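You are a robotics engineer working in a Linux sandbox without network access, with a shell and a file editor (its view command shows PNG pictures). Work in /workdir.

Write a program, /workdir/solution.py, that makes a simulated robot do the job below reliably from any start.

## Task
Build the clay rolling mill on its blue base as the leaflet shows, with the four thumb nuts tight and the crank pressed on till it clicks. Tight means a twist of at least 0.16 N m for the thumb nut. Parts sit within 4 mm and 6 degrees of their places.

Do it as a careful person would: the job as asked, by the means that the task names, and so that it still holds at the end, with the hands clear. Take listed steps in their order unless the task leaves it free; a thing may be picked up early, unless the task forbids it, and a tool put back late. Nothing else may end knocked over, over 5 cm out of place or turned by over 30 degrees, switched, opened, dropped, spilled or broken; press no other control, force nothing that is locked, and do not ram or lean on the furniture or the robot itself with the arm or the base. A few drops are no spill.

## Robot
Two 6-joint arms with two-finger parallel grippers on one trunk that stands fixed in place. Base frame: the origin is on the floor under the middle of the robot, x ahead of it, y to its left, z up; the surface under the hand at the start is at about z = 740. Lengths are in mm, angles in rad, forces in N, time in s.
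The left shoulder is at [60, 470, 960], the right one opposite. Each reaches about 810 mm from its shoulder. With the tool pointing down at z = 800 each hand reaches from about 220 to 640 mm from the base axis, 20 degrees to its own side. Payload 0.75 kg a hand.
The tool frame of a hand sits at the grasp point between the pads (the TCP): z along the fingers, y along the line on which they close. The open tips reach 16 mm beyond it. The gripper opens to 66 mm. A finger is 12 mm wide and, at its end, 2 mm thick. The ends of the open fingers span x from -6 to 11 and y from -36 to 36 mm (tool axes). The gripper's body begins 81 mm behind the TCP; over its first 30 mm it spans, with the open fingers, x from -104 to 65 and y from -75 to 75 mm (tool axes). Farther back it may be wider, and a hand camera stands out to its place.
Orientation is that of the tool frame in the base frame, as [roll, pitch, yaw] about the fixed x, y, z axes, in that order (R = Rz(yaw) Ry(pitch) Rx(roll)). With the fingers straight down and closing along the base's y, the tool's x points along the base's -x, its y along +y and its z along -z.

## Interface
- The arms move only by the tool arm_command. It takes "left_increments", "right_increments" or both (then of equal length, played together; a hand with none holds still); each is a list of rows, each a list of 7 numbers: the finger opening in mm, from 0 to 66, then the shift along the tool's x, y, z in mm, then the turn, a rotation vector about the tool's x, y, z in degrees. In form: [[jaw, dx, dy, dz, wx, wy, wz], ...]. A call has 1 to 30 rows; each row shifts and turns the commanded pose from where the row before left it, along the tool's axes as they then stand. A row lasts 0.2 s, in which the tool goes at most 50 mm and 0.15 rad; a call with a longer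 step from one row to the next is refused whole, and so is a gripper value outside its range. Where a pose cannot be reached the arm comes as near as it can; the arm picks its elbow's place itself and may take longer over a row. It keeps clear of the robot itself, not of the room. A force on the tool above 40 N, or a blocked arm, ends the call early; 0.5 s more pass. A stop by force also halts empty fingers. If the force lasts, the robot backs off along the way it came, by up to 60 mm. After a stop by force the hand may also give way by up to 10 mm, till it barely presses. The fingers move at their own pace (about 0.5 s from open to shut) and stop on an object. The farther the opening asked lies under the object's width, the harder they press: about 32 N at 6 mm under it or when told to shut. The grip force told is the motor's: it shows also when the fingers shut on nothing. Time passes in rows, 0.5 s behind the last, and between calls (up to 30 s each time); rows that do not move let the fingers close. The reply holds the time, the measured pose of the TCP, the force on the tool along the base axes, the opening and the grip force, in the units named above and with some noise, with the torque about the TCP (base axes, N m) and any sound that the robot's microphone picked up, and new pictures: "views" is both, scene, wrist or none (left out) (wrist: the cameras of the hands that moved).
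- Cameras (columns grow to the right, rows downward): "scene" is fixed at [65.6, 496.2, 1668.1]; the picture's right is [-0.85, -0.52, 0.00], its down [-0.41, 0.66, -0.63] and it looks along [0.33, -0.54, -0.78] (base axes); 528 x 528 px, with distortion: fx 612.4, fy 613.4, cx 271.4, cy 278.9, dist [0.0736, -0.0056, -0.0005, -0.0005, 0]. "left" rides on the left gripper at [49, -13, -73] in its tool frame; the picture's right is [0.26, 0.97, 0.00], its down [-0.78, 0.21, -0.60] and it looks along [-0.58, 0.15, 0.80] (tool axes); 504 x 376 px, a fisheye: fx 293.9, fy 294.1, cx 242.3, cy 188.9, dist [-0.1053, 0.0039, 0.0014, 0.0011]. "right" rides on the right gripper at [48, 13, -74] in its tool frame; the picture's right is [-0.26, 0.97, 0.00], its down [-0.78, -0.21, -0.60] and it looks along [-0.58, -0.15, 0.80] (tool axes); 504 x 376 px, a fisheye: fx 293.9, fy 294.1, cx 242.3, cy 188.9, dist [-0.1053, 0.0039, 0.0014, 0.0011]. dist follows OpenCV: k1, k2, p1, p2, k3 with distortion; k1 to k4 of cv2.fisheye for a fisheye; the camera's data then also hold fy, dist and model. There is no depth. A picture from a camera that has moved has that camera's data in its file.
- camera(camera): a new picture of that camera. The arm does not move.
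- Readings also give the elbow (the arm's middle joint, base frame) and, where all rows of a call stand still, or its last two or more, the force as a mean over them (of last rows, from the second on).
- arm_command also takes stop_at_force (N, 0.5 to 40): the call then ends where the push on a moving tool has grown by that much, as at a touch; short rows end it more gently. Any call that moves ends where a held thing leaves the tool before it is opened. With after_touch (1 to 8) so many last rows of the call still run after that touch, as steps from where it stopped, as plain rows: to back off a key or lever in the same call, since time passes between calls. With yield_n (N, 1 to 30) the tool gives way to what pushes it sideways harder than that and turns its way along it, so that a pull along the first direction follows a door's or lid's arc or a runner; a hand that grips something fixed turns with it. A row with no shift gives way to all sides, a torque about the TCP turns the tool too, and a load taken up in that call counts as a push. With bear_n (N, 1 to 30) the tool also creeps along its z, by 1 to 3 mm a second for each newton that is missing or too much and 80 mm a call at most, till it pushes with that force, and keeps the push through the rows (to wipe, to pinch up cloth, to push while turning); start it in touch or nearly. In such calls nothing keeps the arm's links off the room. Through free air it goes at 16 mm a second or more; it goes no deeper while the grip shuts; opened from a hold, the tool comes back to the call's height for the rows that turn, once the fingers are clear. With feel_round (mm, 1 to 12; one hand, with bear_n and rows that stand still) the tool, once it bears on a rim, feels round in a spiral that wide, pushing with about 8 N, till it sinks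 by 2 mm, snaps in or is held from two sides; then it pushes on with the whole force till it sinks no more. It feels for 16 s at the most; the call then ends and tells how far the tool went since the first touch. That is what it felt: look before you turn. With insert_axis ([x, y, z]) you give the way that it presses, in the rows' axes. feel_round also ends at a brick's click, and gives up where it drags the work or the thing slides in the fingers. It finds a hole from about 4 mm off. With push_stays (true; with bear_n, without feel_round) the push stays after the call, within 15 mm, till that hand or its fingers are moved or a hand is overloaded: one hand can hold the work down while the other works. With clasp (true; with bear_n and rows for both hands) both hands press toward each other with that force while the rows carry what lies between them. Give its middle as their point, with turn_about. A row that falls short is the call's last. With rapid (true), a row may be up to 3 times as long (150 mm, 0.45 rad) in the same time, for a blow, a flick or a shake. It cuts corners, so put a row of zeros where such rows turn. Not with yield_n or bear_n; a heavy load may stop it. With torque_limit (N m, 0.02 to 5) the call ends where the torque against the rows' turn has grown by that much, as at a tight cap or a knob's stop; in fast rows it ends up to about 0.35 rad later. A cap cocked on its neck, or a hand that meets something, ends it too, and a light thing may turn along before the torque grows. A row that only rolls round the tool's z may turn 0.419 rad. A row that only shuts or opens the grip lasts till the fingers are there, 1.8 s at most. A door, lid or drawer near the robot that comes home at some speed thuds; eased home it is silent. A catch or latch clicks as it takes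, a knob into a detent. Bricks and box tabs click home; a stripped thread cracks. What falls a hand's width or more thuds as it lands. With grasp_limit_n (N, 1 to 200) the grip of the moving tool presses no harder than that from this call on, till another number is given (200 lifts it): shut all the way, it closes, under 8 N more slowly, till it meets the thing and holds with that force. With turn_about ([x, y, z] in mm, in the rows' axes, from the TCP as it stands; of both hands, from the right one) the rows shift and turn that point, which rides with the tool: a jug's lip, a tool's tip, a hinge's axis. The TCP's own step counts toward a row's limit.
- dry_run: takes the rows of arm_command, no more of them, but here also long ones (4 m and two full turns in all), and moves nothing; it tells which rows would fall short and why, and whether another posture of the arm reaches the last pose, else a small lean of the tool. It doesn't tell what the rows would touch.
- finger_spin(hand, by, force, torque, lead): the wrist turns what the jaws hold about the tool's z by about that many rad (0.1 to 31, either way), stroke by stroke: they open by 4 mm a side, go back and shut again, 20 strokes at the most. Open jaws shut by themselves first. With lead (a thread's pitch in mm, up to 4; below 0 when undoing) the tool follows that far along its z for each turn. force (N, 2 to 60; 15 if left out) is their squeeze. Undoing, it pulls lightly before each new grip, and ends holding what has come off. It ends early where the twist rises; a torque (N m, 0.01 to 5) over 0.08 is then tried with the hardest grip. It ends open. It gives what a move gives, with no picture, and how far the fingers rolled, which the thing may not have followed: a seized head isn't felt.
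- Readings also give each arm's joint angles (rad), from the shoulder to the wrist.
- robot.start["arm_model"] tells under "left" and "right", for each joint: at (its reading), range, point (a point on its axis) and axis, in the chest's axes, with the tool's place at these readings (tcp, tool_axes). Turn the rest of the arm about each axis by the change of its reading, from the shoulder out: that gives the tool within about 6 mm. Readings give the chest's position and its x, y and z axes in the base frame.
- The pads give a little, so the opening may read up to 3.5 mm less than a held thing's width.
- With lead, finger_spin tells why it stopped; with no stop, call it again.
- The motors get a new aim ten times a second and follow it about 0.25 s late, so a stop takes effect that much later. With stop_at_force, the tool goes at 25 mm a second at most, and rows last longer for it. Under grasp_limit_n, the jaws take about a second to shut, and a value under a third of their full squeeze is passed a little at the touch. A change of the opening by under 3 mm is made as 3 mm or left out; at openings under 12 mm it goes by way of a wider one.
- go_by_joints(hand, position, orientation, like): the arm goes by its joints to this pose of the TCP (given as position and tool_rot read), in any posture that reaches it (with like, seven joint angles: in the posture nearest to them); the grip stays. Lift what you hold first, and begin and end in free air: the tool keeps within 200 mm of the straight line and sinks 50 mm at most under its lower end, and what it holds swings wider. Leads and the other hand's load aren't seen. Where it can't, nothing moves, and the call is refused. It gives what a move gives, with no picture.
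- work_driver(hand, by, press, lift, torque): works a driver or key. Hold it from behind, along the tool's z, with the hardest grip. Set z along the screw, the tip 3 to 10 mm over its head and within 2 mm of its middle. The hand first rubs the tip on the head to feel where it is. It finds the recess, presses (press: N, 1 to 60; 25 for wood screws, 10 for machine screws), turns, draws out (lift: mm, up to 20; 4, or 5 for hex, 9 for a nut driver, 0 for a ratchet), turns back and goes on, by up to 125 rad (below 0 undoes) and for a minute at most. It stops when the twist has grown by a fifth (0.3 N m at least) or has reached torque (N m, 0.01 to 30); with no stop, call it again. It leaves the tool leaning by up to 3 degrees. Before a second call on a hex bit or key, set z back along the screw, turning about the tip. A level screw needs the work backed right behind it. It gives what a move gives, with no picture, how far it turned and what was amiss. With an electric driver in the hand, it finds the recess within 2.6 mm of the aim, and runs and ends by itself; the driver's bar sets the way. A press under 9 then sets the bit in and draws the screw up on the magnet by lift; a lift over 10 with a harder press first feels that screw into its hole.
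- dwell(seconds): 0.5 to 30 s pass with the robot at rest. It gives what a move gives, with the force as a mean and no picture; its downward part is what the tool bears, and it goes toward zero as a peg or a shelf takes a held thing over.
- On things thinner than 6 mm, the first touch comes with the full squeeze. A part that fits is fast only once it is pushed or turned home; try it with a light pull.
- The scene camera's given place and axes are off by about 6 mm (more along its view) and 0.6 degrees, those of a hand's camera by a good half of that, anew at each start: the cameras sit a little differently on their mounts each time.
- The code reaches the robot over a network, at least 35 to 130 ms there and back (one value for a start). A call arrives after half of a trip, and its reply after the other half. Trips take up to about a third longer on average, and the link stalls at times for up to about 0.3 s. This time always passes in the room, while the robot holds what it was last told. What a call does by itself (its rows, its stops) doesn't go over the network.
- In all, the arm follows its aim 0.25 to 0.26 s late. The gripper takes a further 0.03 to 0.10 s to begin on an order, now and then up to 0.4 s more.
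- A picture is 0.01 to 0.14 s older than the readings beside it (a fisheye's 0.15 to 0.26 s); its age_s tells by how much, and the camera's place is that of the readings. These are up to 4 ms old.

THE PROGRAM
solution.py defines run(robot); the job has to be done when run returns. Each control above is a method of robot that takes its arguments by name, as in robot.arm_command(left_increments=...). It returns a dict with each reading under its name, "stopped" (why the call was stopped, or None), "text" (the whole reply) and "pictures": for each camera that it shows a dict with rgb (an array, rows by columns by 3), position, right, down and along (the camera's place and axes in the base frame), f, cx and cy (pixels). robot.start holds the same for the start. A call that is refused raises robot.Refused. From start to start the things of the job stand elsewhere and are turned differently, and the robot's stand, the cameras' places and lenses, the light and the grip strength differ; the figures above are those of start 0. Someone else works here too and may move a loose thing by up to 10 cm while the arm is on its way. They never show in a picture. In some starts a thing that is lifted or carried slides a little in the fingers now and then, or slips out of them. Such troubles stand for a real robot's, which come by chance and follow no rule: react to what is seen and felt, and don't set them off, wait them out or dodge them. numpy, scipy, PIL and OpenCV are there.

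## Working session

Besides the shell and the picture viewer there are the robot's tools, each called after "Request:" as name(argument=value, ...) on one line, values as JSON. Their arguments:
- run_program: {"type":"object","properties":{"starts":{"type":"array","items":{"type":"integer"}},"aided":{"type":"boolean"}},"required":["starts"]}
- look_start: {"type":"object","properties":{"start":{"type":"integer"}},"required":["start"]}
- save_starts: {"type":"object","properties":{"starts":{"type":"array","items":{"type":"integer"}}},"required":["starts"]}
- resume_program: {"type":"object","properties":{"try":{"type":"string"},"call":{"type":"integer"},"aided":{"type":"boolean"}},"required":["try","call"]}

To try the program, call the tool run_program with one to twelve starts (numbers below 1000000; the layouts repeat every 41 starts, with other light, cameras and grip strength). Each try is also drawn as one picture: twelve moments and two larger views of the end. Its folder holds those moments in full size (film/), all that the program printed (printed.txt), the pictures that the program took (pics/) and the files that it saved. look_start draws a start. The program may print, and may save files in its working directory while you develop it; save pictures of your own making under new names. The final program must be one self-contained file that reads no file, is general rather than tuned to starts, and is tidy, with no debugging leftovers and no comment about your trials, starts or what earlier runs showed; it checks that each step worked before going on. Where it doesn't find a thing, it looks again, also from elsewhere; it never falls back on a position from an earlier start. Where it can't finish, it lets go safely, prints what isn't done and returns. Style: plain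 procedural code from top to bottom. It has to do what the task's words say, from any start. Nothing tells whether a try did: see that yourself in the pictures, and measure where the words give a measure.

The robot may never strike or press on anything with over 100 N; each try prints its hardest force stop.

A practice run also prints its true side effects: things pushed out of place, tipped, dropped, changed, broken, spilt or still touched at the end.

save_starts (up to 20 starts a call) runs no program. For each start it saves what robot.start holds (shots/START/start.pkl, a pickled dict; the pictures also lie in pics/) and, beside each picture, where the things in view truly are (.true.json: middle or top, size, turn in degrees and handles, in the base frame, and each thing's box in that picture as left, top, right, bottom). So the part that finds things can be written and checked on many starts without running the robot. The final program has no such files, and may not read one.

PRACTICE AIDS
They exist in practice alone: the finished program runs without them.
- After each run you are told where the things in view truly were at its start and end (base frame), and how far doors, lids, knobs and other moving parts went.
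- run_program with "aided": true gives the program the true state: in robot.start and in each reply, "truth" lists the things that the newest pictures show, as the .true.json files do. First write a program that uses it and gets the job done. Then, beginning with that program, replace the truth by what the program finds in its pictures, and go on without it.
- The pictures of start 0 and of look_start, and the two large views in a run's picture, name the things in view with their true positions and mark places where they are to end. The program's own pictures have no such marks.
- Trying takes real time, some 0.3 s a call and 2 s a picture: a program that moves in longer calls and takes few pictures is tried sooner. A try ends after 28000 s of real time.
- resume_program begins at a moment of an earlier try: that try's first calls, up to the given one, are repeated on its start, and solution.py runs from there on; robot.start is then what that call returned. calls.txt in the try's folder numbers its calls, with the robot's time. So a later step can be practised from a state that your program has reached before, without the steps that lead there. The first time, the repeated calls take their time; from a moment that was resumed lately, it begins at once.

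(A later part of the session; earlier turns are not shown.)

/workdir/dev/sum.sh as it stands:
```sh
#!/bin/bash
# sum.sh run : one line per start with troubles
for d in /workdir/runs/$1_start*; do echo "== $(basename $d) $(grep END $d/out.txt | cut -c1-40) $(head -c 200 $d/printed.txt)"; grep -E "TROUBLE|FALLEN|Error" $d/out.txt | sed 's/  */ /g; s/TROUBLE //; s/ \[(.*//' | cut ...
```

Request:
run_program(starts=[65,67,68,71,73,74,75,76,77,78,79,80], aided=true)

```text
start 65: the program ran to its end; ended at 1665 s after 868 calls; force stops 0; side effects: none; picture: runs/055_start65/film.png
truly, at the start (base frame, mm): bearing block middle [592.0, 426.0, 755.0], turned -8.0 degrees; bearing block middle [340.0, -19.0, 755.0], turned -122.0 degrees; spacer block middle [340.0, 402.0, 758.0], turned 166.0 degrees; spacer block middle [368.0, -303.0, 758.0], turned -48.0 degrees; cap block middle [479.0, 487.0, 755.0], turned -62.0 degrees; cap block middle [361.0, -74.0, 755.0], turned -91.0 degrees; idle roller middle [446.0, 363.0, 762.0], turned 177.0 degrees; drive roller middle [515.0, 349.0, 762.0], turned 176.0 degrees; feed board middle [495.0, -12.0, 775.0], turned 25.0 degrees; feed board middle [468.0, -141.0, 775.0], turned 6.0 degrees; thumb nut middle [301.0, 506.0, 749.0], turned -153.0 degrees; thumb nut middle [315.0, 300.0, 749.0], turned -142.0 degrees; thumb nut middle [599.0, 61.0, 749.0], turned -104.0 degrees; hand crank middle [458.0, -267.0, 751.0], turned 0.0 degrees; roller rest middle [480.0, 361.0, 746.0], turned -93.0 degrees; rolling mill base middle [470.0, 150.0, 803.0], turned -90.0 degrees
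truly, at the end (base frame, mm): bearing block middle [338.0, -20.0, 771.0], turned 92.0 degrees; spacer block middle [333.0, 113.0, 804.0], turned 92.0 degrees; spacer block middle [337.0, -20.0, 804.0], turned -88.0 degrees; cap block middle [333.0, 113.0, 838.0], turned -88.0 degrees; cap block middle [337.0, -20.0, 838.0], turned 92.0 degrees; idle roller middle [335.0, 48.0, 785.0], turned -178.0 degrees; drive roller middle [336.0, 34.0, 822.0], turned -178.0 degrees; feed board middle [380.0, 48.0, 782.0], turned 92.0 degrees; feed board middle [290.0, 45.0, 782.0], turned 92.0 degrees; thumb nut middle [359.0, 113.0, 862.0], turned 141.0 degrees; thumb nut middle [281.0, -103.0, 749.0], turned 91.0 degrees; thumb nut middle [366.0, 346.0, 753.0], turned -61.0 degrees; thumb nut middle [381.0, -144.0, 749.0], turned -101.0 degrees; hand crank middle [458.0, -267.0, 751.0], turned 0.0 degrees; square window wall middle [345.0, -452.0, 778.0], turned 0.0 degrees; door wall middle [345.0, -494.0, 778.0], turned 0.0 degrees
Stopped: the left arm is held up. Not fitted: thumb nut, thumb nut, thumb nut, crank

start 67: the program ran to its end; ended at 1615 s after 1052 calls; force stops 2, the hardest at 40 N; side effects: none; picture: runs/055_start67/film.png
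truly, at the start (base frame, mm): bearing block middle [437.0, 279.0, 755.0], turned -67.0 degrees; bearing block middle [390.0, -60.0, 755.0], turned 101.0 degrees; spacer block middle [361.0, 91.0, 758.0], turned 43.0 degrees; spacer block middle [518.0, -142.0, 758.0], turned 79.0 degrees; cap block middle [461.0, 386.0, 755.0], turned 143.0 degrees; cap block middle [381.0, -168.0, 755.0], turned -38.0 degrees; idle roller middle [566.0, 271.0, 762.0], turned -164.0 degrees; drive roller middle [636.0, 279.0, 762.0], turned -165.0 degrees; feed board middle [635.0, -138.0, 775.0], turned -19.0 degrees; feed board middle [599.0, -346.0, 775.0], turned 119.0 degrees; thumb nut middle [383.0, 196.0, 749.0], turned 82.0 degrees; thumb nut middle [452.0, 185.0, 749.0], turned 41.0 degrees; thumb nut middle [369.0, 19.0, 749.0], turned -8.0 degrees; thumb nut middle [608.0, -219.0, 749.0], turned -141.0 degrees; hand crank middle [383.0, -273.0, 751.0], turned -15.0 degrees; rolling mill base middle [520.0, 50.0, 803.0], turned -90.0 degrees
truly, at the end (base frame, mm): bearing block middle [380.0, 91.0, 771.0], turned -88.0 degrees; bearing block middle [384.0, -42.0, 771.0], turned -88.0 degrees; spacer block middle [380.0, 91.0, 804.0], turned 92.0 degrees; spacer block middle [384.0, -42.0, 804.0], turned 92.0 degrees; cap block middle [380.0, 91.0, 838.0], turned 92.0 degrees; cap block middle [384.0, -41.0, 838.0], turned -90.0 degrees; idle roller middle [382.0, 26.0, 785.0], turned -178.0 degrees; drive roller middle [382.0, 16.0, 822.0], turned -178.0 degrees; feed board middle [426.0, 26.0, 782.0], turned 92.0 degrees; feed board middle [337.0, 23.0, 782.0], turned -88.0 degrees; thumb nut middle [406.0, 91.0, 862.0], turned 107.0 degrees; thumb nut middle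 [352.0, 90.0, 862.0], turned 3.0 degrees; thumb nut middle [410.0, -41.0, 862.0], turned -53.0 degrees; thumb nut middle [356.0, -42.0, 862.0], turned -125.0 degrees; hand crank middle [381.0, -83.0, 800.0], turned -178.0 degrees; square window wall middle [395.0, -552.0, 778.0], turned 0.0 degrees

start 68: the program ran to its end; ended at 1573 s after 1045 calls; force stops 0; side effects: none; picture: runs/055_start68/film.png
truly, at the start (base frame, mm): bearing block middle [608.0, 236.0, 755.0], turned -163.0 degrees; bearing block middle [314.0, -240.0, 755.0], turned -102.0 degrees; spacer block middle [372.0, -101.0, 758.0], turned 76.0 degrees; spacer block middle [622.0, -288.0, 758.0], turned -10.0 degrees; cap block middle [341.0, 244.0, 755.0], turned 32.0 degrees; cap block middle [527.0, -287.0, 755.0], turned -96.0 degrees; idle roller middle [438.0, 309.0, 762.0], turned 172.0 degrees; drive roller middle [506.0, 289.0, 762.0], turned 171.0 degrees; feed board middle [541.0, -113.0, 775.0], turned 91.0 degrees; feed board middle [446.0, -220.0, 775.0], turned -7.0 degrees; thumb nut middle [327.0, 345.0, 749.0], turned 129.0 degrees; thumb nut middle [606.0, -62.0, 749.0], turned -102.0 degrees; thumb nut middle [331.0, -25.0, 749.0], turned 94.0 degrees; thumb nut middle [454.0, -78.0, 749.0], turned 1.0 degrees; hand crank middle [426.0, -319.0, 751.0], turned 23.0 degrees; roller rest middle [472.0, 304.0, 746.0], turned -99.0 degrees
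truly, at the end (base frame, mm): bearing block middle [336.0, 96.0, 771.0], turned -90.0 degrees; bearing block middle [337.0, -37.0, 771.0], turned -90.0 degrees; spacer block middle [337.0, 95.0, 804.0], turned -90.0 degrees; spacer block middle [338.0, -37.0, 804.0], turned -90.0 degrees; cap block middle [337.0, 97.0, 838.0], turned 90.0 degrees; cap block middle [338.0, -37.0, 838.0], turned -90.0 degrees; idle roller middle [337.0, 30.0, 785.0], turned -179.0 degrees; drive roller middle [337.0, 21.0, 822.0], turned -180.0 degrees; feed board middle [292.0, 30.0, 782.0], turned 90.0 degrees; feed board middle [382.0, 31.0, 782.0], turned -90.0 degrees; thumb nut middle [363.0, 96.0, 862.0], turned 86.0 degrees; thumb nut middle [310.0, -36.0, 862.0], turned -142.0 degrees; thumb nut middle [309.0, 96.0, 862.0], turned -153.0 degrees; thumb nut middle [364.0, -36.0, 862.0], turned 5.0 degrees; hand crank middle [331.0, -79.0, 801.0], turned -180.0 degrees; square window wall middle [345.0, -552.0, 778.0], turned 0.0 degrees

start 71: the program ran to its end; ended at 1600 s after 1036 calls; force stops 0; side effects: none; picture: runs/055_start71/film.png
truly, at the start (base frame, mm): bearing block middle [310.0, 155.0, 755.0], turned 8.0 degrees; bearing block middle [431.0, -387.0, 755.0], turned -90.0 degrees; spacer block middle [427.0, 303.0, 758.0], turned 170.0 degrees; spacer block middle [330.0, -481.0, 758.0], turned -7.0 degrees; cap block middle [384.0, 69.0, 755.0], turned 36.0 degrees; cap block middle [402.0, -255.0, 755.0], turned -154.0 degrees; idle roller middle [470.0, 116.0, 762.0], turned -176.0 degrees; drive roller middle [540.0, 110.0, 762.0], turned -177.0 degrees; feed board middle [515.0, -507.0, 775.0], turned -30.0 degrees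; feed board middle [491.0, -283.0, 775.0], turned -91.0 degrees; thumb nut middle [318.0, 72.0, 749.0], turned -160.0 degrees; thumb nut middle [315.0, -84.0, 749.0], turned -163.0 degrees; thumb nut middle [596.0, 59.0, 749.0], turned -110.0 degrees; thumb nut middle [595.0, -94.0, 749.0], turned 143.0 degrees; hand crank middle [403.0, -462.0, 751.0], turned 6.0 degrees; rolling mill base middle [470.0, -100.0, 803.0], turned -90.0 degrees
truly, at the end (base frame, mm): bearing block middle [342.0, 24.0, 771.0], turned 88.0 degrees; bearing block middle [339.0, -109.0, 771.0], turned -92.0 degrees; spacer block middle [343.0, 23.0, 804.0], turned -92.0 degrees; spacer block middle [339.0, -109.0, 804.0], turned -92.0 degrees; cap block middle [343.0, 23.0, 838.0], turned 88.0 degrees; cap block middle [339.0, -109.0, 838.0], turned 88.0 degrees; idle roller middle [341.0, -44.0, 785.0], turned -1.0 degrees; drive roller middle [340.0, -52.0, 822.0], turned 178.0 degrees; feed board middle [296.0, -42.0, 782.0], turned 88.0 degrees; feed board middle [385.0, -44.0, 782.0], turned -92.0 degrees; thumb nut middle [369.0, 23.0, 862.0], turned -29.0 degrees; thumb nut middle [312.0, -108.0, 862.0], turned 171.0 degrees; thumb nut middle [315.0, 24.0, 862.0], turned -118.0 degrees; thumb nut middle [366.0, -109.0, 862.0], turned -174.0 degrees; hand crank middle [336.0, -151.0, 800.0], turned 178.0 degrees; painted chiminea middle [450.0, 430.0, 753.0], turned -90.0 degrees

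start 73: the program ran to its end; ended at 1461 s after 972 calls; force stops 2, the hardest at 40 N; side effects: none; picture: runs/055_start73/film.png
truly, at the start (base frame, mm): bearing block middle [372.0, 311.0, 755.0], turned -65.0 degrees; bearing block middle [590.0, -173.0, 755.0], turned 154.0 degrees; spacer block middle [310.0, 80.0, 758.0], turned 83.0 degrees; spacer block middle [362.0, -296.0, 758.0], turned -103.0 degrees; cap block middle [352.0, 184.0, 755.0], turned -88.0 degrees; cap block middle [317.0, -182.0, 755.0], turned -98.0 degrees; idle roller middle [485.0, 153.0, 762.0], turned 180.0 degrees; drive roller middle [555.0, 142.0, 762.0], turned 179.0 degrees; feed board middle [521.0, -483.0, 775.0], turned 79.0 degrees; feed board middle [572.0, -271.0, 775.0], turned -178.0 degrees; thumb nut middle [488.0, -336.0, 749.0], turned 110.0 degrees; thumb nut middle [607.0, -64.0, 749.0], turned -70.0 degrees; thumb nut middle [424.0, 89.0, 749.0], turned 5.0 degrees; thumb nut middle [588.0, -375.0, 749.0], turned -54.0 degrees; hand crank middle [388.0, -492.0, 751.0], turned 17.0 degrees; rolling mill base middle [470.0, -100.0, 803.0], turned -90.0 degrees
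truly, at the end (base frame, mm): bearing block middle [349.0, 42.0, 771.0], turned -92.0 degrees; bearing block middle [345.0, -92.0, 771.0], turned 88.0 degrees; spacer block middle [350.0, 42.0, 804.0], turned 88.0 degrees; spacer block middle [345.0, -91.0, 804.0], turned -92.0 degrees; cap block middle [350.0, 41.0, 838.0], turned -92.0 degrees; cap block middle [345.0, -91.0, 838.0], turned -92.0 degrees; idle roller middle [347.0, -26.0, 785.0], turned -2.0 degrees; drive roller middle [347.0, -33.0, 822.0], turned 178.0 degrees; feed board middle [302.0, -24.0, 782.0], turned 88.0 degrees; feed board middle [392.0, -26.0, 782.0], turned -92.0 degrees; thumb nut middle [372.0, -92.0, 862.0], turned 120.0 degrees; thumb nut middle [376.0, 40.0, 862.0], turned -128.0 degrees; thumb nut middle [322.0, 42.0, 862.0], turned 15.0 degrees; thumb nut middle [318.0, -90.0, 862.0], turned -22.0 degrees; hand crank middle [338.0, -132.0, 800.0], turned 178.0 degrees; painted chiminea middle [450.0, 430.0, 753.0], turned -90.0 degrees
truly, parts that move: brown mailer right inner wall turns from 90 (shut) to 0 (open) degrees: 0 at the start, 0 to 0 on the way, 0 at the end

start 74: the program ran to its end; ended at 1573 s after 1042 calls; force stops 0; side effects: none; picture: runs/055_start74/film.png
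truly, at the start (base frame, mm): bearing block middle [385.0, -44.0, 755.0], turned -35.0 degrees; bearing block middle [369.0, -385.0, 755.0], turned -135.0 degrees; spacer block middle [426.0, 125.0, 758.0], turned -71.0 degrees; spacer block middle [547.0, -247.0, 758.0], turned 156.0 degrees; cap block middle [393.0, 337.0, 755.0], turned 5.0 degrees; cap block middle [459.0, -211.0, 755.0], turned -71.0 degrees; idle roller middle [585.0, 152.0, 762.0], turned 179.0 degrees; drive roller middle [655.0, 140.0, 762.0], turned 177.0 degrees; feed board middle [637.0, -237.0, 775.0], turned -77.0 degrees; feed board middle [641.0, -387.0, 775.0], turned -27.0 degrees; thumb nut middle [651.0, -85.0, 749.0], turned -101.0 degrees; thumb nut middle [350.0, 33.0, 749.0], turned -164.0 degrees; thumb nut middle [377.0, -198.0, 749.0], turned 111.0 degrees; thumb nut middle [373.0, -247.0, 749.0], turned 11.0 degrees; hand crank middle [463.0, -344.0, 751.0], turned 7.0 degrees; rolling mill base middle [520.0, -50.0, 803.0], turned -90.0 degrees
truly, at the end (base frame, mm): bearing block middle [386.0, 45.0, 771.0], turned 89.0 degrees; bearing block middle [385.0, -87.0, 771.0], turned -91.0 degrees; spacer block middle [387.0, 45.0, 804.0], turned -91.0 degrees; spacer block middle [384.0, -87.0, 804.0], turned 89.0 degrees; cap block middle [386.0, 47.0, 838.0], turned 89.0 degrees; cap block middle [384.0, -87.0, 838.0], turned -91.0 degrees; idle roller middle [386.0, -20.0, 785.0], turned 179.0 degrees; drive roller middle [385.0, -29.0, 822.0], turned 179.0 degrees; feed board middle [341.0, -19.0, 782.0], turned 89.0 degrees; feed board middle [430.0, -20.0, 782.0], turned 89.0 degrees; thumb nut middle [359.0, 46.0, 862.0], turned -141.0 degrees; thumb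 nut middle [413.0, 46.0, 862.0], turned -159.0 degrees; thumb nut middle [412.0, -86.0, 862.0], turned 67.0 degrees; thumb nut middle [358.0, -86.0, 862.0], turned 0.0 degrees; hand crank middle [377.0, -128.0, 801.0], turned 179.0 degrees; painted chiminea middle [500.0, 480.0, 753.0], turned -90.0 degrees

start 75: the program ran to its end; ended at 1804 s after 1194 calls; force stops 0; side effects: none; picture: runs/055_start75/film.png
truly, at the start (base frame, mm): bearing block middle [450.0, 341.0, 755.0], turned 69.0 degrees; bearing block middle [447.0, -282.0, 755.0], turned -103.0 degrees; spacer block middle [306.0, 93.0, 758.0], turned 20.0 degrees; spacer block middle [551.0, -317.0, 758.0], turned 29.0 degrees; cap block middle [323.0, 274.0, 755.0], turned 164.0 degrees; cap block middle [310.0, -235.0, 755.0], turned 128.0 degrees; idle roller middle [523.0, 185.0, 762.0], turned 174.0 degrees; drive roller middle [591.0, 166.0, 762.0], turned 172.0 degrees; feed board middle [542.0, -212.0, 775.0], turned 177.0 degrees; feed board middle [532.0, -451.0, 775.0], turned 89.0 degrees; thumb nut middle [351.0, 13.0, 749.0], turned 49.0 degrees; thumb nut middle [408.0, -220.0, 749.0], turned -92.0 degrees; thumb nut middle [340.0, -49.0, 749.0], turned -160.0 degrees; thumb nut middle [294.0, -140.0, 749.0], turned -114.0 degrees; hand crank middle [330.0, -346.0, 751.0], turned -17.0 degrees; rolling mill base middle [470.0, -50.0, 803.0], turned -90.0 degrees
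truly, at the end (base frame, mm): bearing block middle [340.0, 43.0, 771.0], turned 89.0 degrees; bearing block middle [339.0, -90.0, 771.0], turned -91.0 degrees; spacer block middle [340.0, 43.0, 804.0], turned 90.0 degrees; spacer block middle [339.0, -91.0, 804.0], turned 89.0 degrees; cap block middle [341.0, 43.0, 838.0], turned -91.0 degrees; cap block middle [339.0, -91.0, 838.0], turned 89.0 degrees; idle roller middle [340.0, -25.0, 785.0], turned 179.0 degrees; drive roller middle [339.0, -32.0, 822.0], turned 179.0 degrees; feed board middle [384.0, -24.0, 782.0], turned -90.0 degrees; feed board middle [294.0, -24.0, 782.0], turned 90.0 degrees; thumb nut middle [313.0, 42.0, 862.0], turned 28.0 degrees; thumb nut middle [312.0, -90.0, 862.0], turned -130.0 degrees; thumb nut middle [367.0, 42.0, 862.0], turned -174.0 degrees; thumb nut middle [366.0, -90.0, 862.0], turned -132.0 degrees; hand crank middle [336.0, -131.0, 800.0], turned 179.0 degrees; painted chiminea middle [450.0, 480.0, 753.0], turned -90.0 degrees

start 76: the program ran to its end; ended at 1478 s after 1002 calls; force stops 2, the hardest at 40 N; side effects: none; picture: runs/055_start76/film.png
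truly, at the start (base frame, mm): bearing block middle [565.0, 79.0, 755.0], turned 33.0 degrees; bearing block middle [370.0, -136.0, 755.0], turned -11.0 degrees; spacer block middle [322.0, 347.0, 758.0], turned -168.0 degrees; spacer block middle [278.0, 31.0, 758.0], turned 18.0 degrees; cap block middle [440.0, 480.0, 755.0], turned -39.0 degrees; cap block middle [530.0, -39.0, 755.0], turned -95.0 degrees; idle roller middle [435.0, 335.0, 762.0], turned 176.0 degrees; drive roller middle [504.0, 319.0, 762.0], turned 175.0 degrees; feed board middle [564.0, -158.0, 775.0], turned 168.0 degrees; feed board middle [491.0, -288.0, 775.0], turned 35.0 degrees; thumb nut middle [354.0, 446.0, 749.0], turned -50.0 degrees; thumb nut middle [352.0, 257.0, 749.0], turned -25.0 degrees; thumb nut middle [268.0, -131.0, 749.0], turned -179.0 degrees; thumb nut middle [334.0, -31.0, 749.0], turned -115.0 degrees; hand crank middle [276.0, -259.0, 751.0], turned -33.0 degrees; rolling mill base middle [420.0, 100.0, 803.0], turned -90.0 degrees
truly, at the end (base frame, mm): bearing block middle [334.0, 90.0, 771.0], turned 91.0 degrees; bearing block middle [336.0, -43.0, 771.0], turned 91.0 degrees; spacer block middle [334.0, 89.0, 804.0], turned -89.0 degrees; spacer block middle [336.0, -43.0, 804.0], turned -89.0 degrees; cap block middle [334.0, 91.0, 838.0], turned -89.0 degrees; cap block middle [335.0, -43.0, 838.0], turned -89.0 degrees; idle roller middle [335.0, 22.0, 785.0], turned -179.0 degrees; drive roller middle [335.0, 15.0, 822.0], turned -179.0 degrees; feed board middle [379.0, 24.0, 782.0], turned -89.0 degrees; feed board middle [289.0, 23.0, 782.0], turned 91.0 degrees; thumb nut middle [360.0, 90.0, 862.0], turned -115.0 degrees; thumb nut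 middle [306.0, 89.0, 862.0], turned -58.0 degrees; thumb nut middle [308.0, -42.0, 862.0], turned -158.0 degrees; thumb nut middle [362.0, -42.0, 862.0], turned -160.0 degrees; hand crank middle [334.0, -85.0, 800.0], turned -180.0 degrees; square window wall middle [295.0, -502.0, 778.0], turned 0.0 degrees

start 77: the program ran to its end; ended at 1448 s after 961 calls; force stops 0; side effects: none; picture: runs/055_start77/film.png
truly, at the start (base frame, mm): bearing block middle [614.0, 57.0, 755.0], turned -20.0 degrees; bearing block middle [457.0, -406.0, 755.0], turned -122.0 degrees; spacer block middle [381.0, 258.0, 758.0], turned -165.0 degrees; spacer block middle [372.0, -119.0, 758.0], turned -130.0 degrees; cap block middle [545.0, 417.0, 755.0], turned -122.0 degrees; cap block middle [338.0, -207.0, 755.0], turned 158.0 degrees; idle roller middle [461.0, 265.0, 762.0], turned -179.0 degrees; drive roller middle [531.0, 255.0, 762.0], turned 179.0 degrees; feed board middle [551.0, -132.0, 775.0], turned 27.0 degrees; feed board middle [518.0, -245.0, 775.0], turned 176.0 degrees; thumb nut middle [401.0, 363.0, 749.0], turned 109.0 degrees; thumb nut middle [596.0, 237.0, 749.0], turned -87.0 degrees; thumb nut middle [306.0, 114.0, 749.0], turned -56.0 degrees; thumb nut middle [295.0, -104.0, 749.0], turned -158.0 degrees; hand crank middle [367.0, -328.0, 751.0], turned -9.0 degrees; roller rest middle [495.0, 265.0, 746.0], turned -90.0 degrees
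truly, at the end (base frame, mm): bearing block middle [338.0, 90.0, 771.0], turned 90.0 degrees; bearing block middle [339.0, -43.0, 771.0], turned -90.0 degrees; spacer block middle [338.0, 90.0, 804.0], turned -90.0 degrees; spacer block middle [339.0, -43.0, 804.0], turned -90.0 degrees; cap block middle [338.0, 90.0, 838.0], turned -90.0 degrees; cap block middle [339.0, -43.0, 838.0], turned 90.0 degrees; idle roller middle [339.0, 23.0, 785.0], turned -180.0 degrees; drive roller middle [339.0, 16.0, 822.0], turned -180.0 degrees; feed board middle [383.0, 24.0, 782.0], turned 90.0 degrees; feed board middle [293.0, 23.0, 782.0], turned -90.0 degrees; thumb nut middle [365.0, 90.0, 862.0], turned 88.0 degrees; thumb nut middle [311.0, 89.0, 862.0], turned -145.0 degrees; thumb nut middle [311.0, -43.0, 862.0], turned 178.0 degrees; thumb nut middle [365.0, -42.0, 862.0], turned -150.0 degrees; hand crank middle [335.0, -84.0, 800.0], turned -180.0 degrees; square window wall middle [345.0, -552.0, 778.0], turned 0.0 degrees

start 78: the program ran to its end; ended at 1431 s after 981 calls; force stops 0; side effects: none; picture: runs/055_start78/film.png
truly, at the start (base frame, mm): bearing block middle [372.0, 232.0, 755.0], turned -27.0 degrees; bearing block middle [329.0, -205.0, 755.0], turned -84.0 degrees; spacer block middle [533.0, 417.0, 758.0], turned -105.0 degrees; spacer block middle [505.0, -308.0, 758.0], turned 172.0 degrees; cap block middle [341.0, 386.0, 755.0], turned 60.0 degrees; cap block middle [333.0, -130.0, 755.0], turned -17.0 degrees; idle roller middle [441.0, 251.0, 762.0], turned -174.0 degrees; drive roller middle [512.0, 247.0, 762.0], turned -175.0 degrees; feed board middle [438.0, -143.0, 775.0], turned 88.0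 degrees; feed board middle [616.0, -147.0, 775.0], turned 69.0 degrees; thumb nut middle [354.0, 108.0, 749.0], turned -147.0 degrees; thumb nut middle [298.0, 161.0, 749.0], turned 153.0 degrees; thumb nut middle [368.0, -258.0, 749.0], turned -140.0 degrees; thumb nut middle [534.0, -167.0, 749.0], turned -18.0 degrees; hand crank middle [428.0, -340.0, 751.0], turned 3.0 degrees; rolling mill base middle [470.0, 50.0, 803.0], turned -90.0 degrees
truly, at the end (base frame, mm): bearing block middle [341.0, 84.0, 771.0], turned -89.0 degrees; bearing block middle [343.0, -48.0, 771.0], turned -89.0 degrees; spacer block middle [342.0, 83.0, 804.0], turned -89.0 degrees; spacer block middle [343.0, -49.0, 804.0], turned 91.0 degrees; cap block middle [342.0, 84.0, 838.0], turned 90.0 degrees; cap block middle [343.0, -48.0, 838.0], turned -89.0 degrees; idle roller middle [342.0, 18.0, 785.0], turned -179.0 degrees; drive roller middle [343.0, 8.0, 822.0], turned -179.0 degrees; feed board middle [388.0, 18.0, 782.0], turned 91.0 degrees; feed board middle [298.0, 17.0, 782.0], turned 91.0 degrees; thumb nut middle [369.0, 84.0, 862.0], turned -167.0 degrees; thumb nut middle [315.0, 83.0, 862.0], turned -167.0 degrees; thumb nut middle [316.0, -49.0, 862.0], turned -142.0 degrees; thumb nut middle [370.0, -48.0, 862.0], turned -19.0 degrees; hand crank middle [341.0, -91.0, 800.0], turned -180.0 degrees; square window wall middle [345.0, -552.0, 778.0], turned 0.0 degrees

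start 79: the program ran to its end; ended at 1823 s after 1171 calls; force stops 0; side effects: none; picture: runs/055_start79/film.png
truly, at the start (base frame, mm): bearing block middle [366.0, 185.0, 755.0], turned -134.0 degrees; bearing block middle [472.0, -449.0, 755.0], turned 61.0 degrees; spacer block middle [393.0, 360.0, 758.0], turned -69.0 degrees; spacer block middle [532.0, -200.0, 758.0], turned 18.0 degrees; cap block middle [380.0, 94.0, 755.0], turned -120.0 degrees; cap block middle [447.0, -200.0, 755.0], turned -82.0 degrees; idle roller middle [556.0, 247.0, 762.0], turned 157.0 degrees; drive roller middle [617.0, 210.0, 762.0], turned 156.0 degrees; feed board middle [683.0, -388.0, 775.0], turned 153.0 degrees; feed board middle [634.0, -213.0, 775.0], turned -86.0 degrees; thumb nut middle [400.0, -33.0, 749.0], turned 165.0 degrees; thumb nut middle [646.0, -53.0, 749.0], turned 16.0 degrees; thumb nut middle [464.0, -292.0, 749.0], turned -106.0 degrees; thumb nut middle [622.0, -308.0, 749.0], turned 22.0 degrees; hand crank middle [524.0, -373.0, 751.0], turned -8.0 degrees; rolling mill base middle [520.0, 0.0, 803.0], turned -90.0 degrees
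truly, at the end (base frame, mm): bearing block middle [385.0, 87.0, 771.0], turned -90.0 degrees; bearing block middle [386.0, -46.0, 771.0], turned 90.0 degrees; spacer block middle [386.0, 86.0, 804.0], turned -90.0 degrees; spacer block middle [386.0, -46.0, 804.0], turned -90.0 degrees; cap block middle [386.0, 88.0, 838.0], turned -90.0 degrees; cap block middle [386.0, -45.0, 838.0], turned 90.0 degrees; idle roller middle [386.0, 20.0, 785.0], turned -180.0 degrees; drive roller middle [386.0, 12.0, 822.0], turned -180.0 degrees; feed board middle [341.0, 21.0, 782.0], turned -90.0 degrees; feed board middle [431.0, 21.0, 782.0], turned -90.0 degrees; thumb nut middle [412.0, 87.0, 862.0], turned 155.0 degrees; thumb nut middle [358.0, 87.0, 862.0], turned -11.0 degrees; thumb nut middle [413.0, -45.0, 862.0], turned -97.0 degrees; thumb nut middle [359.0, -45.0, 862.0], turned 4.0 degrees; hand crank middle [382.0, -88.0, 800.0], turned -180.0 degrees; square window wall middle [395.0, -602.0, 778.0], turned 0.0 degrees

start 80: the program ran to its end; ended at 1582 s after 1076 calls; force stops 0; side effects: none; picture: runs/055_start80/film.png
truly, at the start (base frame, mm): bearing block middle [316.0, 248.0, 755.0], turned 100.0 degrees; bearing block middle [358.0, -412.0, 755.0], turned -8.0 degrees; spacer block middle [418.0, 268.0, 758.0], turned -67.0 degrees; spacer block middle [345.0, -123.0, 758.0], turned 173.0 degrees; cap block middle [391.0, 376.0, 755.0], turned 125.0 degrees; cap block middle [420.0, -118.0, 755.0], turned 128.0 degrees; idle roller middle [503.0, 267.0, 762.0], turned 173.0 degrees; drive roller middle [572.0, 249.0, 762.0], turned 172.0 degrees; feed board middle [585.0, -4.0, 775.0], turned -89.0 degrees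; feed board middle [443.0, -234.0, 775.0], turned -157.0 degrees; thumb nut middle [289.0, -47.0, 749.0], turned -29.0 degrees; thumb nut middle [357.0, 69.0, 749.0], turned -169.0 degrees; thumb nut middle [343.0, 134.0, 749.0], turned 24.0 degrees; thumb nut middle [556.0, -105.0, 749.0], turned -65.0 degrees; hand crank middle [322.0, -320.0, 751.0], turned -2.0 degrees; rolling mill base middle [470.0, 50.0, 803.0], turned -90.0 degrees
truly, at the end (base frame, mm): bearing block middle [332.0, 88.0, 771.0], turned 90.0 degrees; bearing block middle [333.0, -43.0, 771.0], turned -90.0 degrees; spacer block middle [331.0, 88.0, 804.0], turned -90.0 degrees; spacer block middle [332.0, -43.0, 804.0], turned -90.0 degrees; cap block middle [331.0, 89.0, 838.0], turned 90.0 degrees; cap block middle [333.0, -43.0, 838.0], turned 90.0 degrees; idle roller middle [332.0, 22.0, 785.0], turned -180.0 degrees; drive roller middle [332.0, 14.0, 822.0], turned -179.0 degrees; feed board middle [287.0, 23.0, 782.0], turned -90.0 degrees; feed board middle [377.0, 23.0, 782.0], turned 90.0 degrees; thumb nut middle [305.0, -43.0, 862.0], turned -46.0 degrees; thumb nut middle [358.0, 89.0, 862.0], turned 167.0 degrees; thumb nut middle [304.0, 89.0, 862.0], turned -18.0 degrees; thumb nut middle [359.0, -43.0, 862.0], turned -81.0 degrees; hand crank middle [331.0, -86.0, 800.0], turned -180.0 degrees; square window wall middle [345.0, -552.0, 778.0], turned 0.0 degrees
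```

```bash
cd /workdir; dev/sum.sh 055 | cut -c1-220 | head -120
```

```text
== 055_start65 [ 868] END clock 1665 real 1482 Stopped: the left arm is held up. Not fitted: thumb nut, thumb nut, thumb nut, crank
[ 79] the thumb nut slipped out of the fingers;[ 91] FALLEN thumb nut [574. 125. 749.] thumb nut#207@[565. 133. 752.]up[-1. -0. 0.]v0.0;[ 645] the left arm is held up;[ 654] FALLEN thumb nut [368. 350. 753.] thumb nut#24
== 055_start67 [1052] END clock 1615 real 1182 
[ 920] the thumb nut slipped out of the fingers;
== 055_start68 [1045] END clock 1573 real 1225 
[ 456] FALLEN cap [312. 293. 756.] cap#176@[312. 293. 740.]up[ 0. -0. 1.]v2.4;
== 055_start71 [1036] END clock 1600 real 1221 
[ 307] the spacer is not where it was;[ 316] FALLEN spacer [424. 212. 759.] spacer#180@[424. 213. 740.]up[ 0. -0. 1.]v0.0;
== 055_start73 [ 972] END clock 1461 real 1158 
[ 44] the spacer is not where it was;[ 53] FALLEN spacer [365. 62. 759.] spacer#131@[365. 62. 740.]up[-0. -0. 1.]v0.0;[ 481] FALLEN thumb nut [ 592. -373. 749.] thumb nut#158@[ 592. -373. 740.]up[-0. -0. 1.]v0.0;[ 827] t
== 055_start74 [1042] END clock 1574 real 1215 
[ 273] the fingers do not get round the feed board;[ 282] FALLEN feed board [ 645. -391. 775.] feed board#241@[ 646. -390. 740.]up[ 0. -0. 1.]v0.0;
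== 055_start75 [1194] END clock 1804 real 1309 
[ 46] the thumb nut is not where it was;[ 64] FALLEN thumb nut [279. 0. 749.] thumb nut#165@[279. 1. 740.]up[0. 0. 1.]v0.0;[ 177] the bearing block slipped out of the fingers;[ 189] FALLEN bearing block [447. 264. 755.] 
== 055_start76 [1002] END clock 1478 real 1160 

== 055_start77 [ 961] END clock 1448 real 1107 

== 055_start78 [ 981] END clock 1431 real 1120 
[ 101] the bearing block slipped out of the fingers;[ 113] FALLEN bearing block [363. 185. 755.] bearing block#137@[363. 185. 740.]up[0. 0. 1.]v3.4;
== 055_start79 [1171] END clock 1823 real 1291 
[ 372] the feed board does not go in;[ 392] the feed board does not sit in its place;[ 574] the cap is not where it was;[ 583] FALLEN cap [ 454. -115. 755.] cap#251@[ 454. -117. 740.]up[ 0. -0. 1.]v2.5;
== 055_start80 [1076] END clock 1582 real 1167 
```

```bash
cd /workdir; cp -r dev/src dev/src_055; wc -l dev/src/*; cat dev/p.sh; cat dev/sum.sh; cat dev/mk.sh
```

```text
    93 dev/src/a_geom.py
    86 dev/src/b_kin.py
   190 dev/src/c_move.py
   129 dev/src/d_kit.py
   660 dev/src/e_see.py
   104 dev/src/ef_fallen.py
   352 dev/src/f_plan.py
   167 dev/src/g_order.py
   268 dev/src/h_hands.py
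   422 dev/src/i_task.py
  2471 total
p () 
{ 
    awk -v a=$2 -v b=$3 '{n=substr($0,2,4)+0} n>=a && n<=b' runs/$1/out.txt | grep -v CHECKP | cut -c1-${4:-150}
}
#!/bin/bash
# sum.sh run : one line per start with troubles
for d in /workdir/runs/$1_start*; do echo "== $(basename $d) $(grep END $d/out.txt | cut -c1-40) $(head -c 200 $d/printed.txt)"; grep -E "TROUBLE|FALLEN|Error" $d/out.txt | sed 's/  */ /g; s/TROUBLE //; s/ \[(.*//' | cut -c1-${2:-100} | head -${3:-8} | tr '\n' ';'; echo; done
#!/bin/bash
# mk.sh [try call [experiment.py]]
cd /workdir/dev; cat src/[a-y]*.py tail.py > ../solution.py
if [ -n "$1" ] && [ "$1" != "-" ]; then echo "RESUME=('$1',$2)" >> ../solution.py; else echo "RESUME=None" >> ../solution.py; fi
if [ -n "$3" ]; then cat $3 >> ../solution.py; fi
python3 -m py_compile ../solution.py
```

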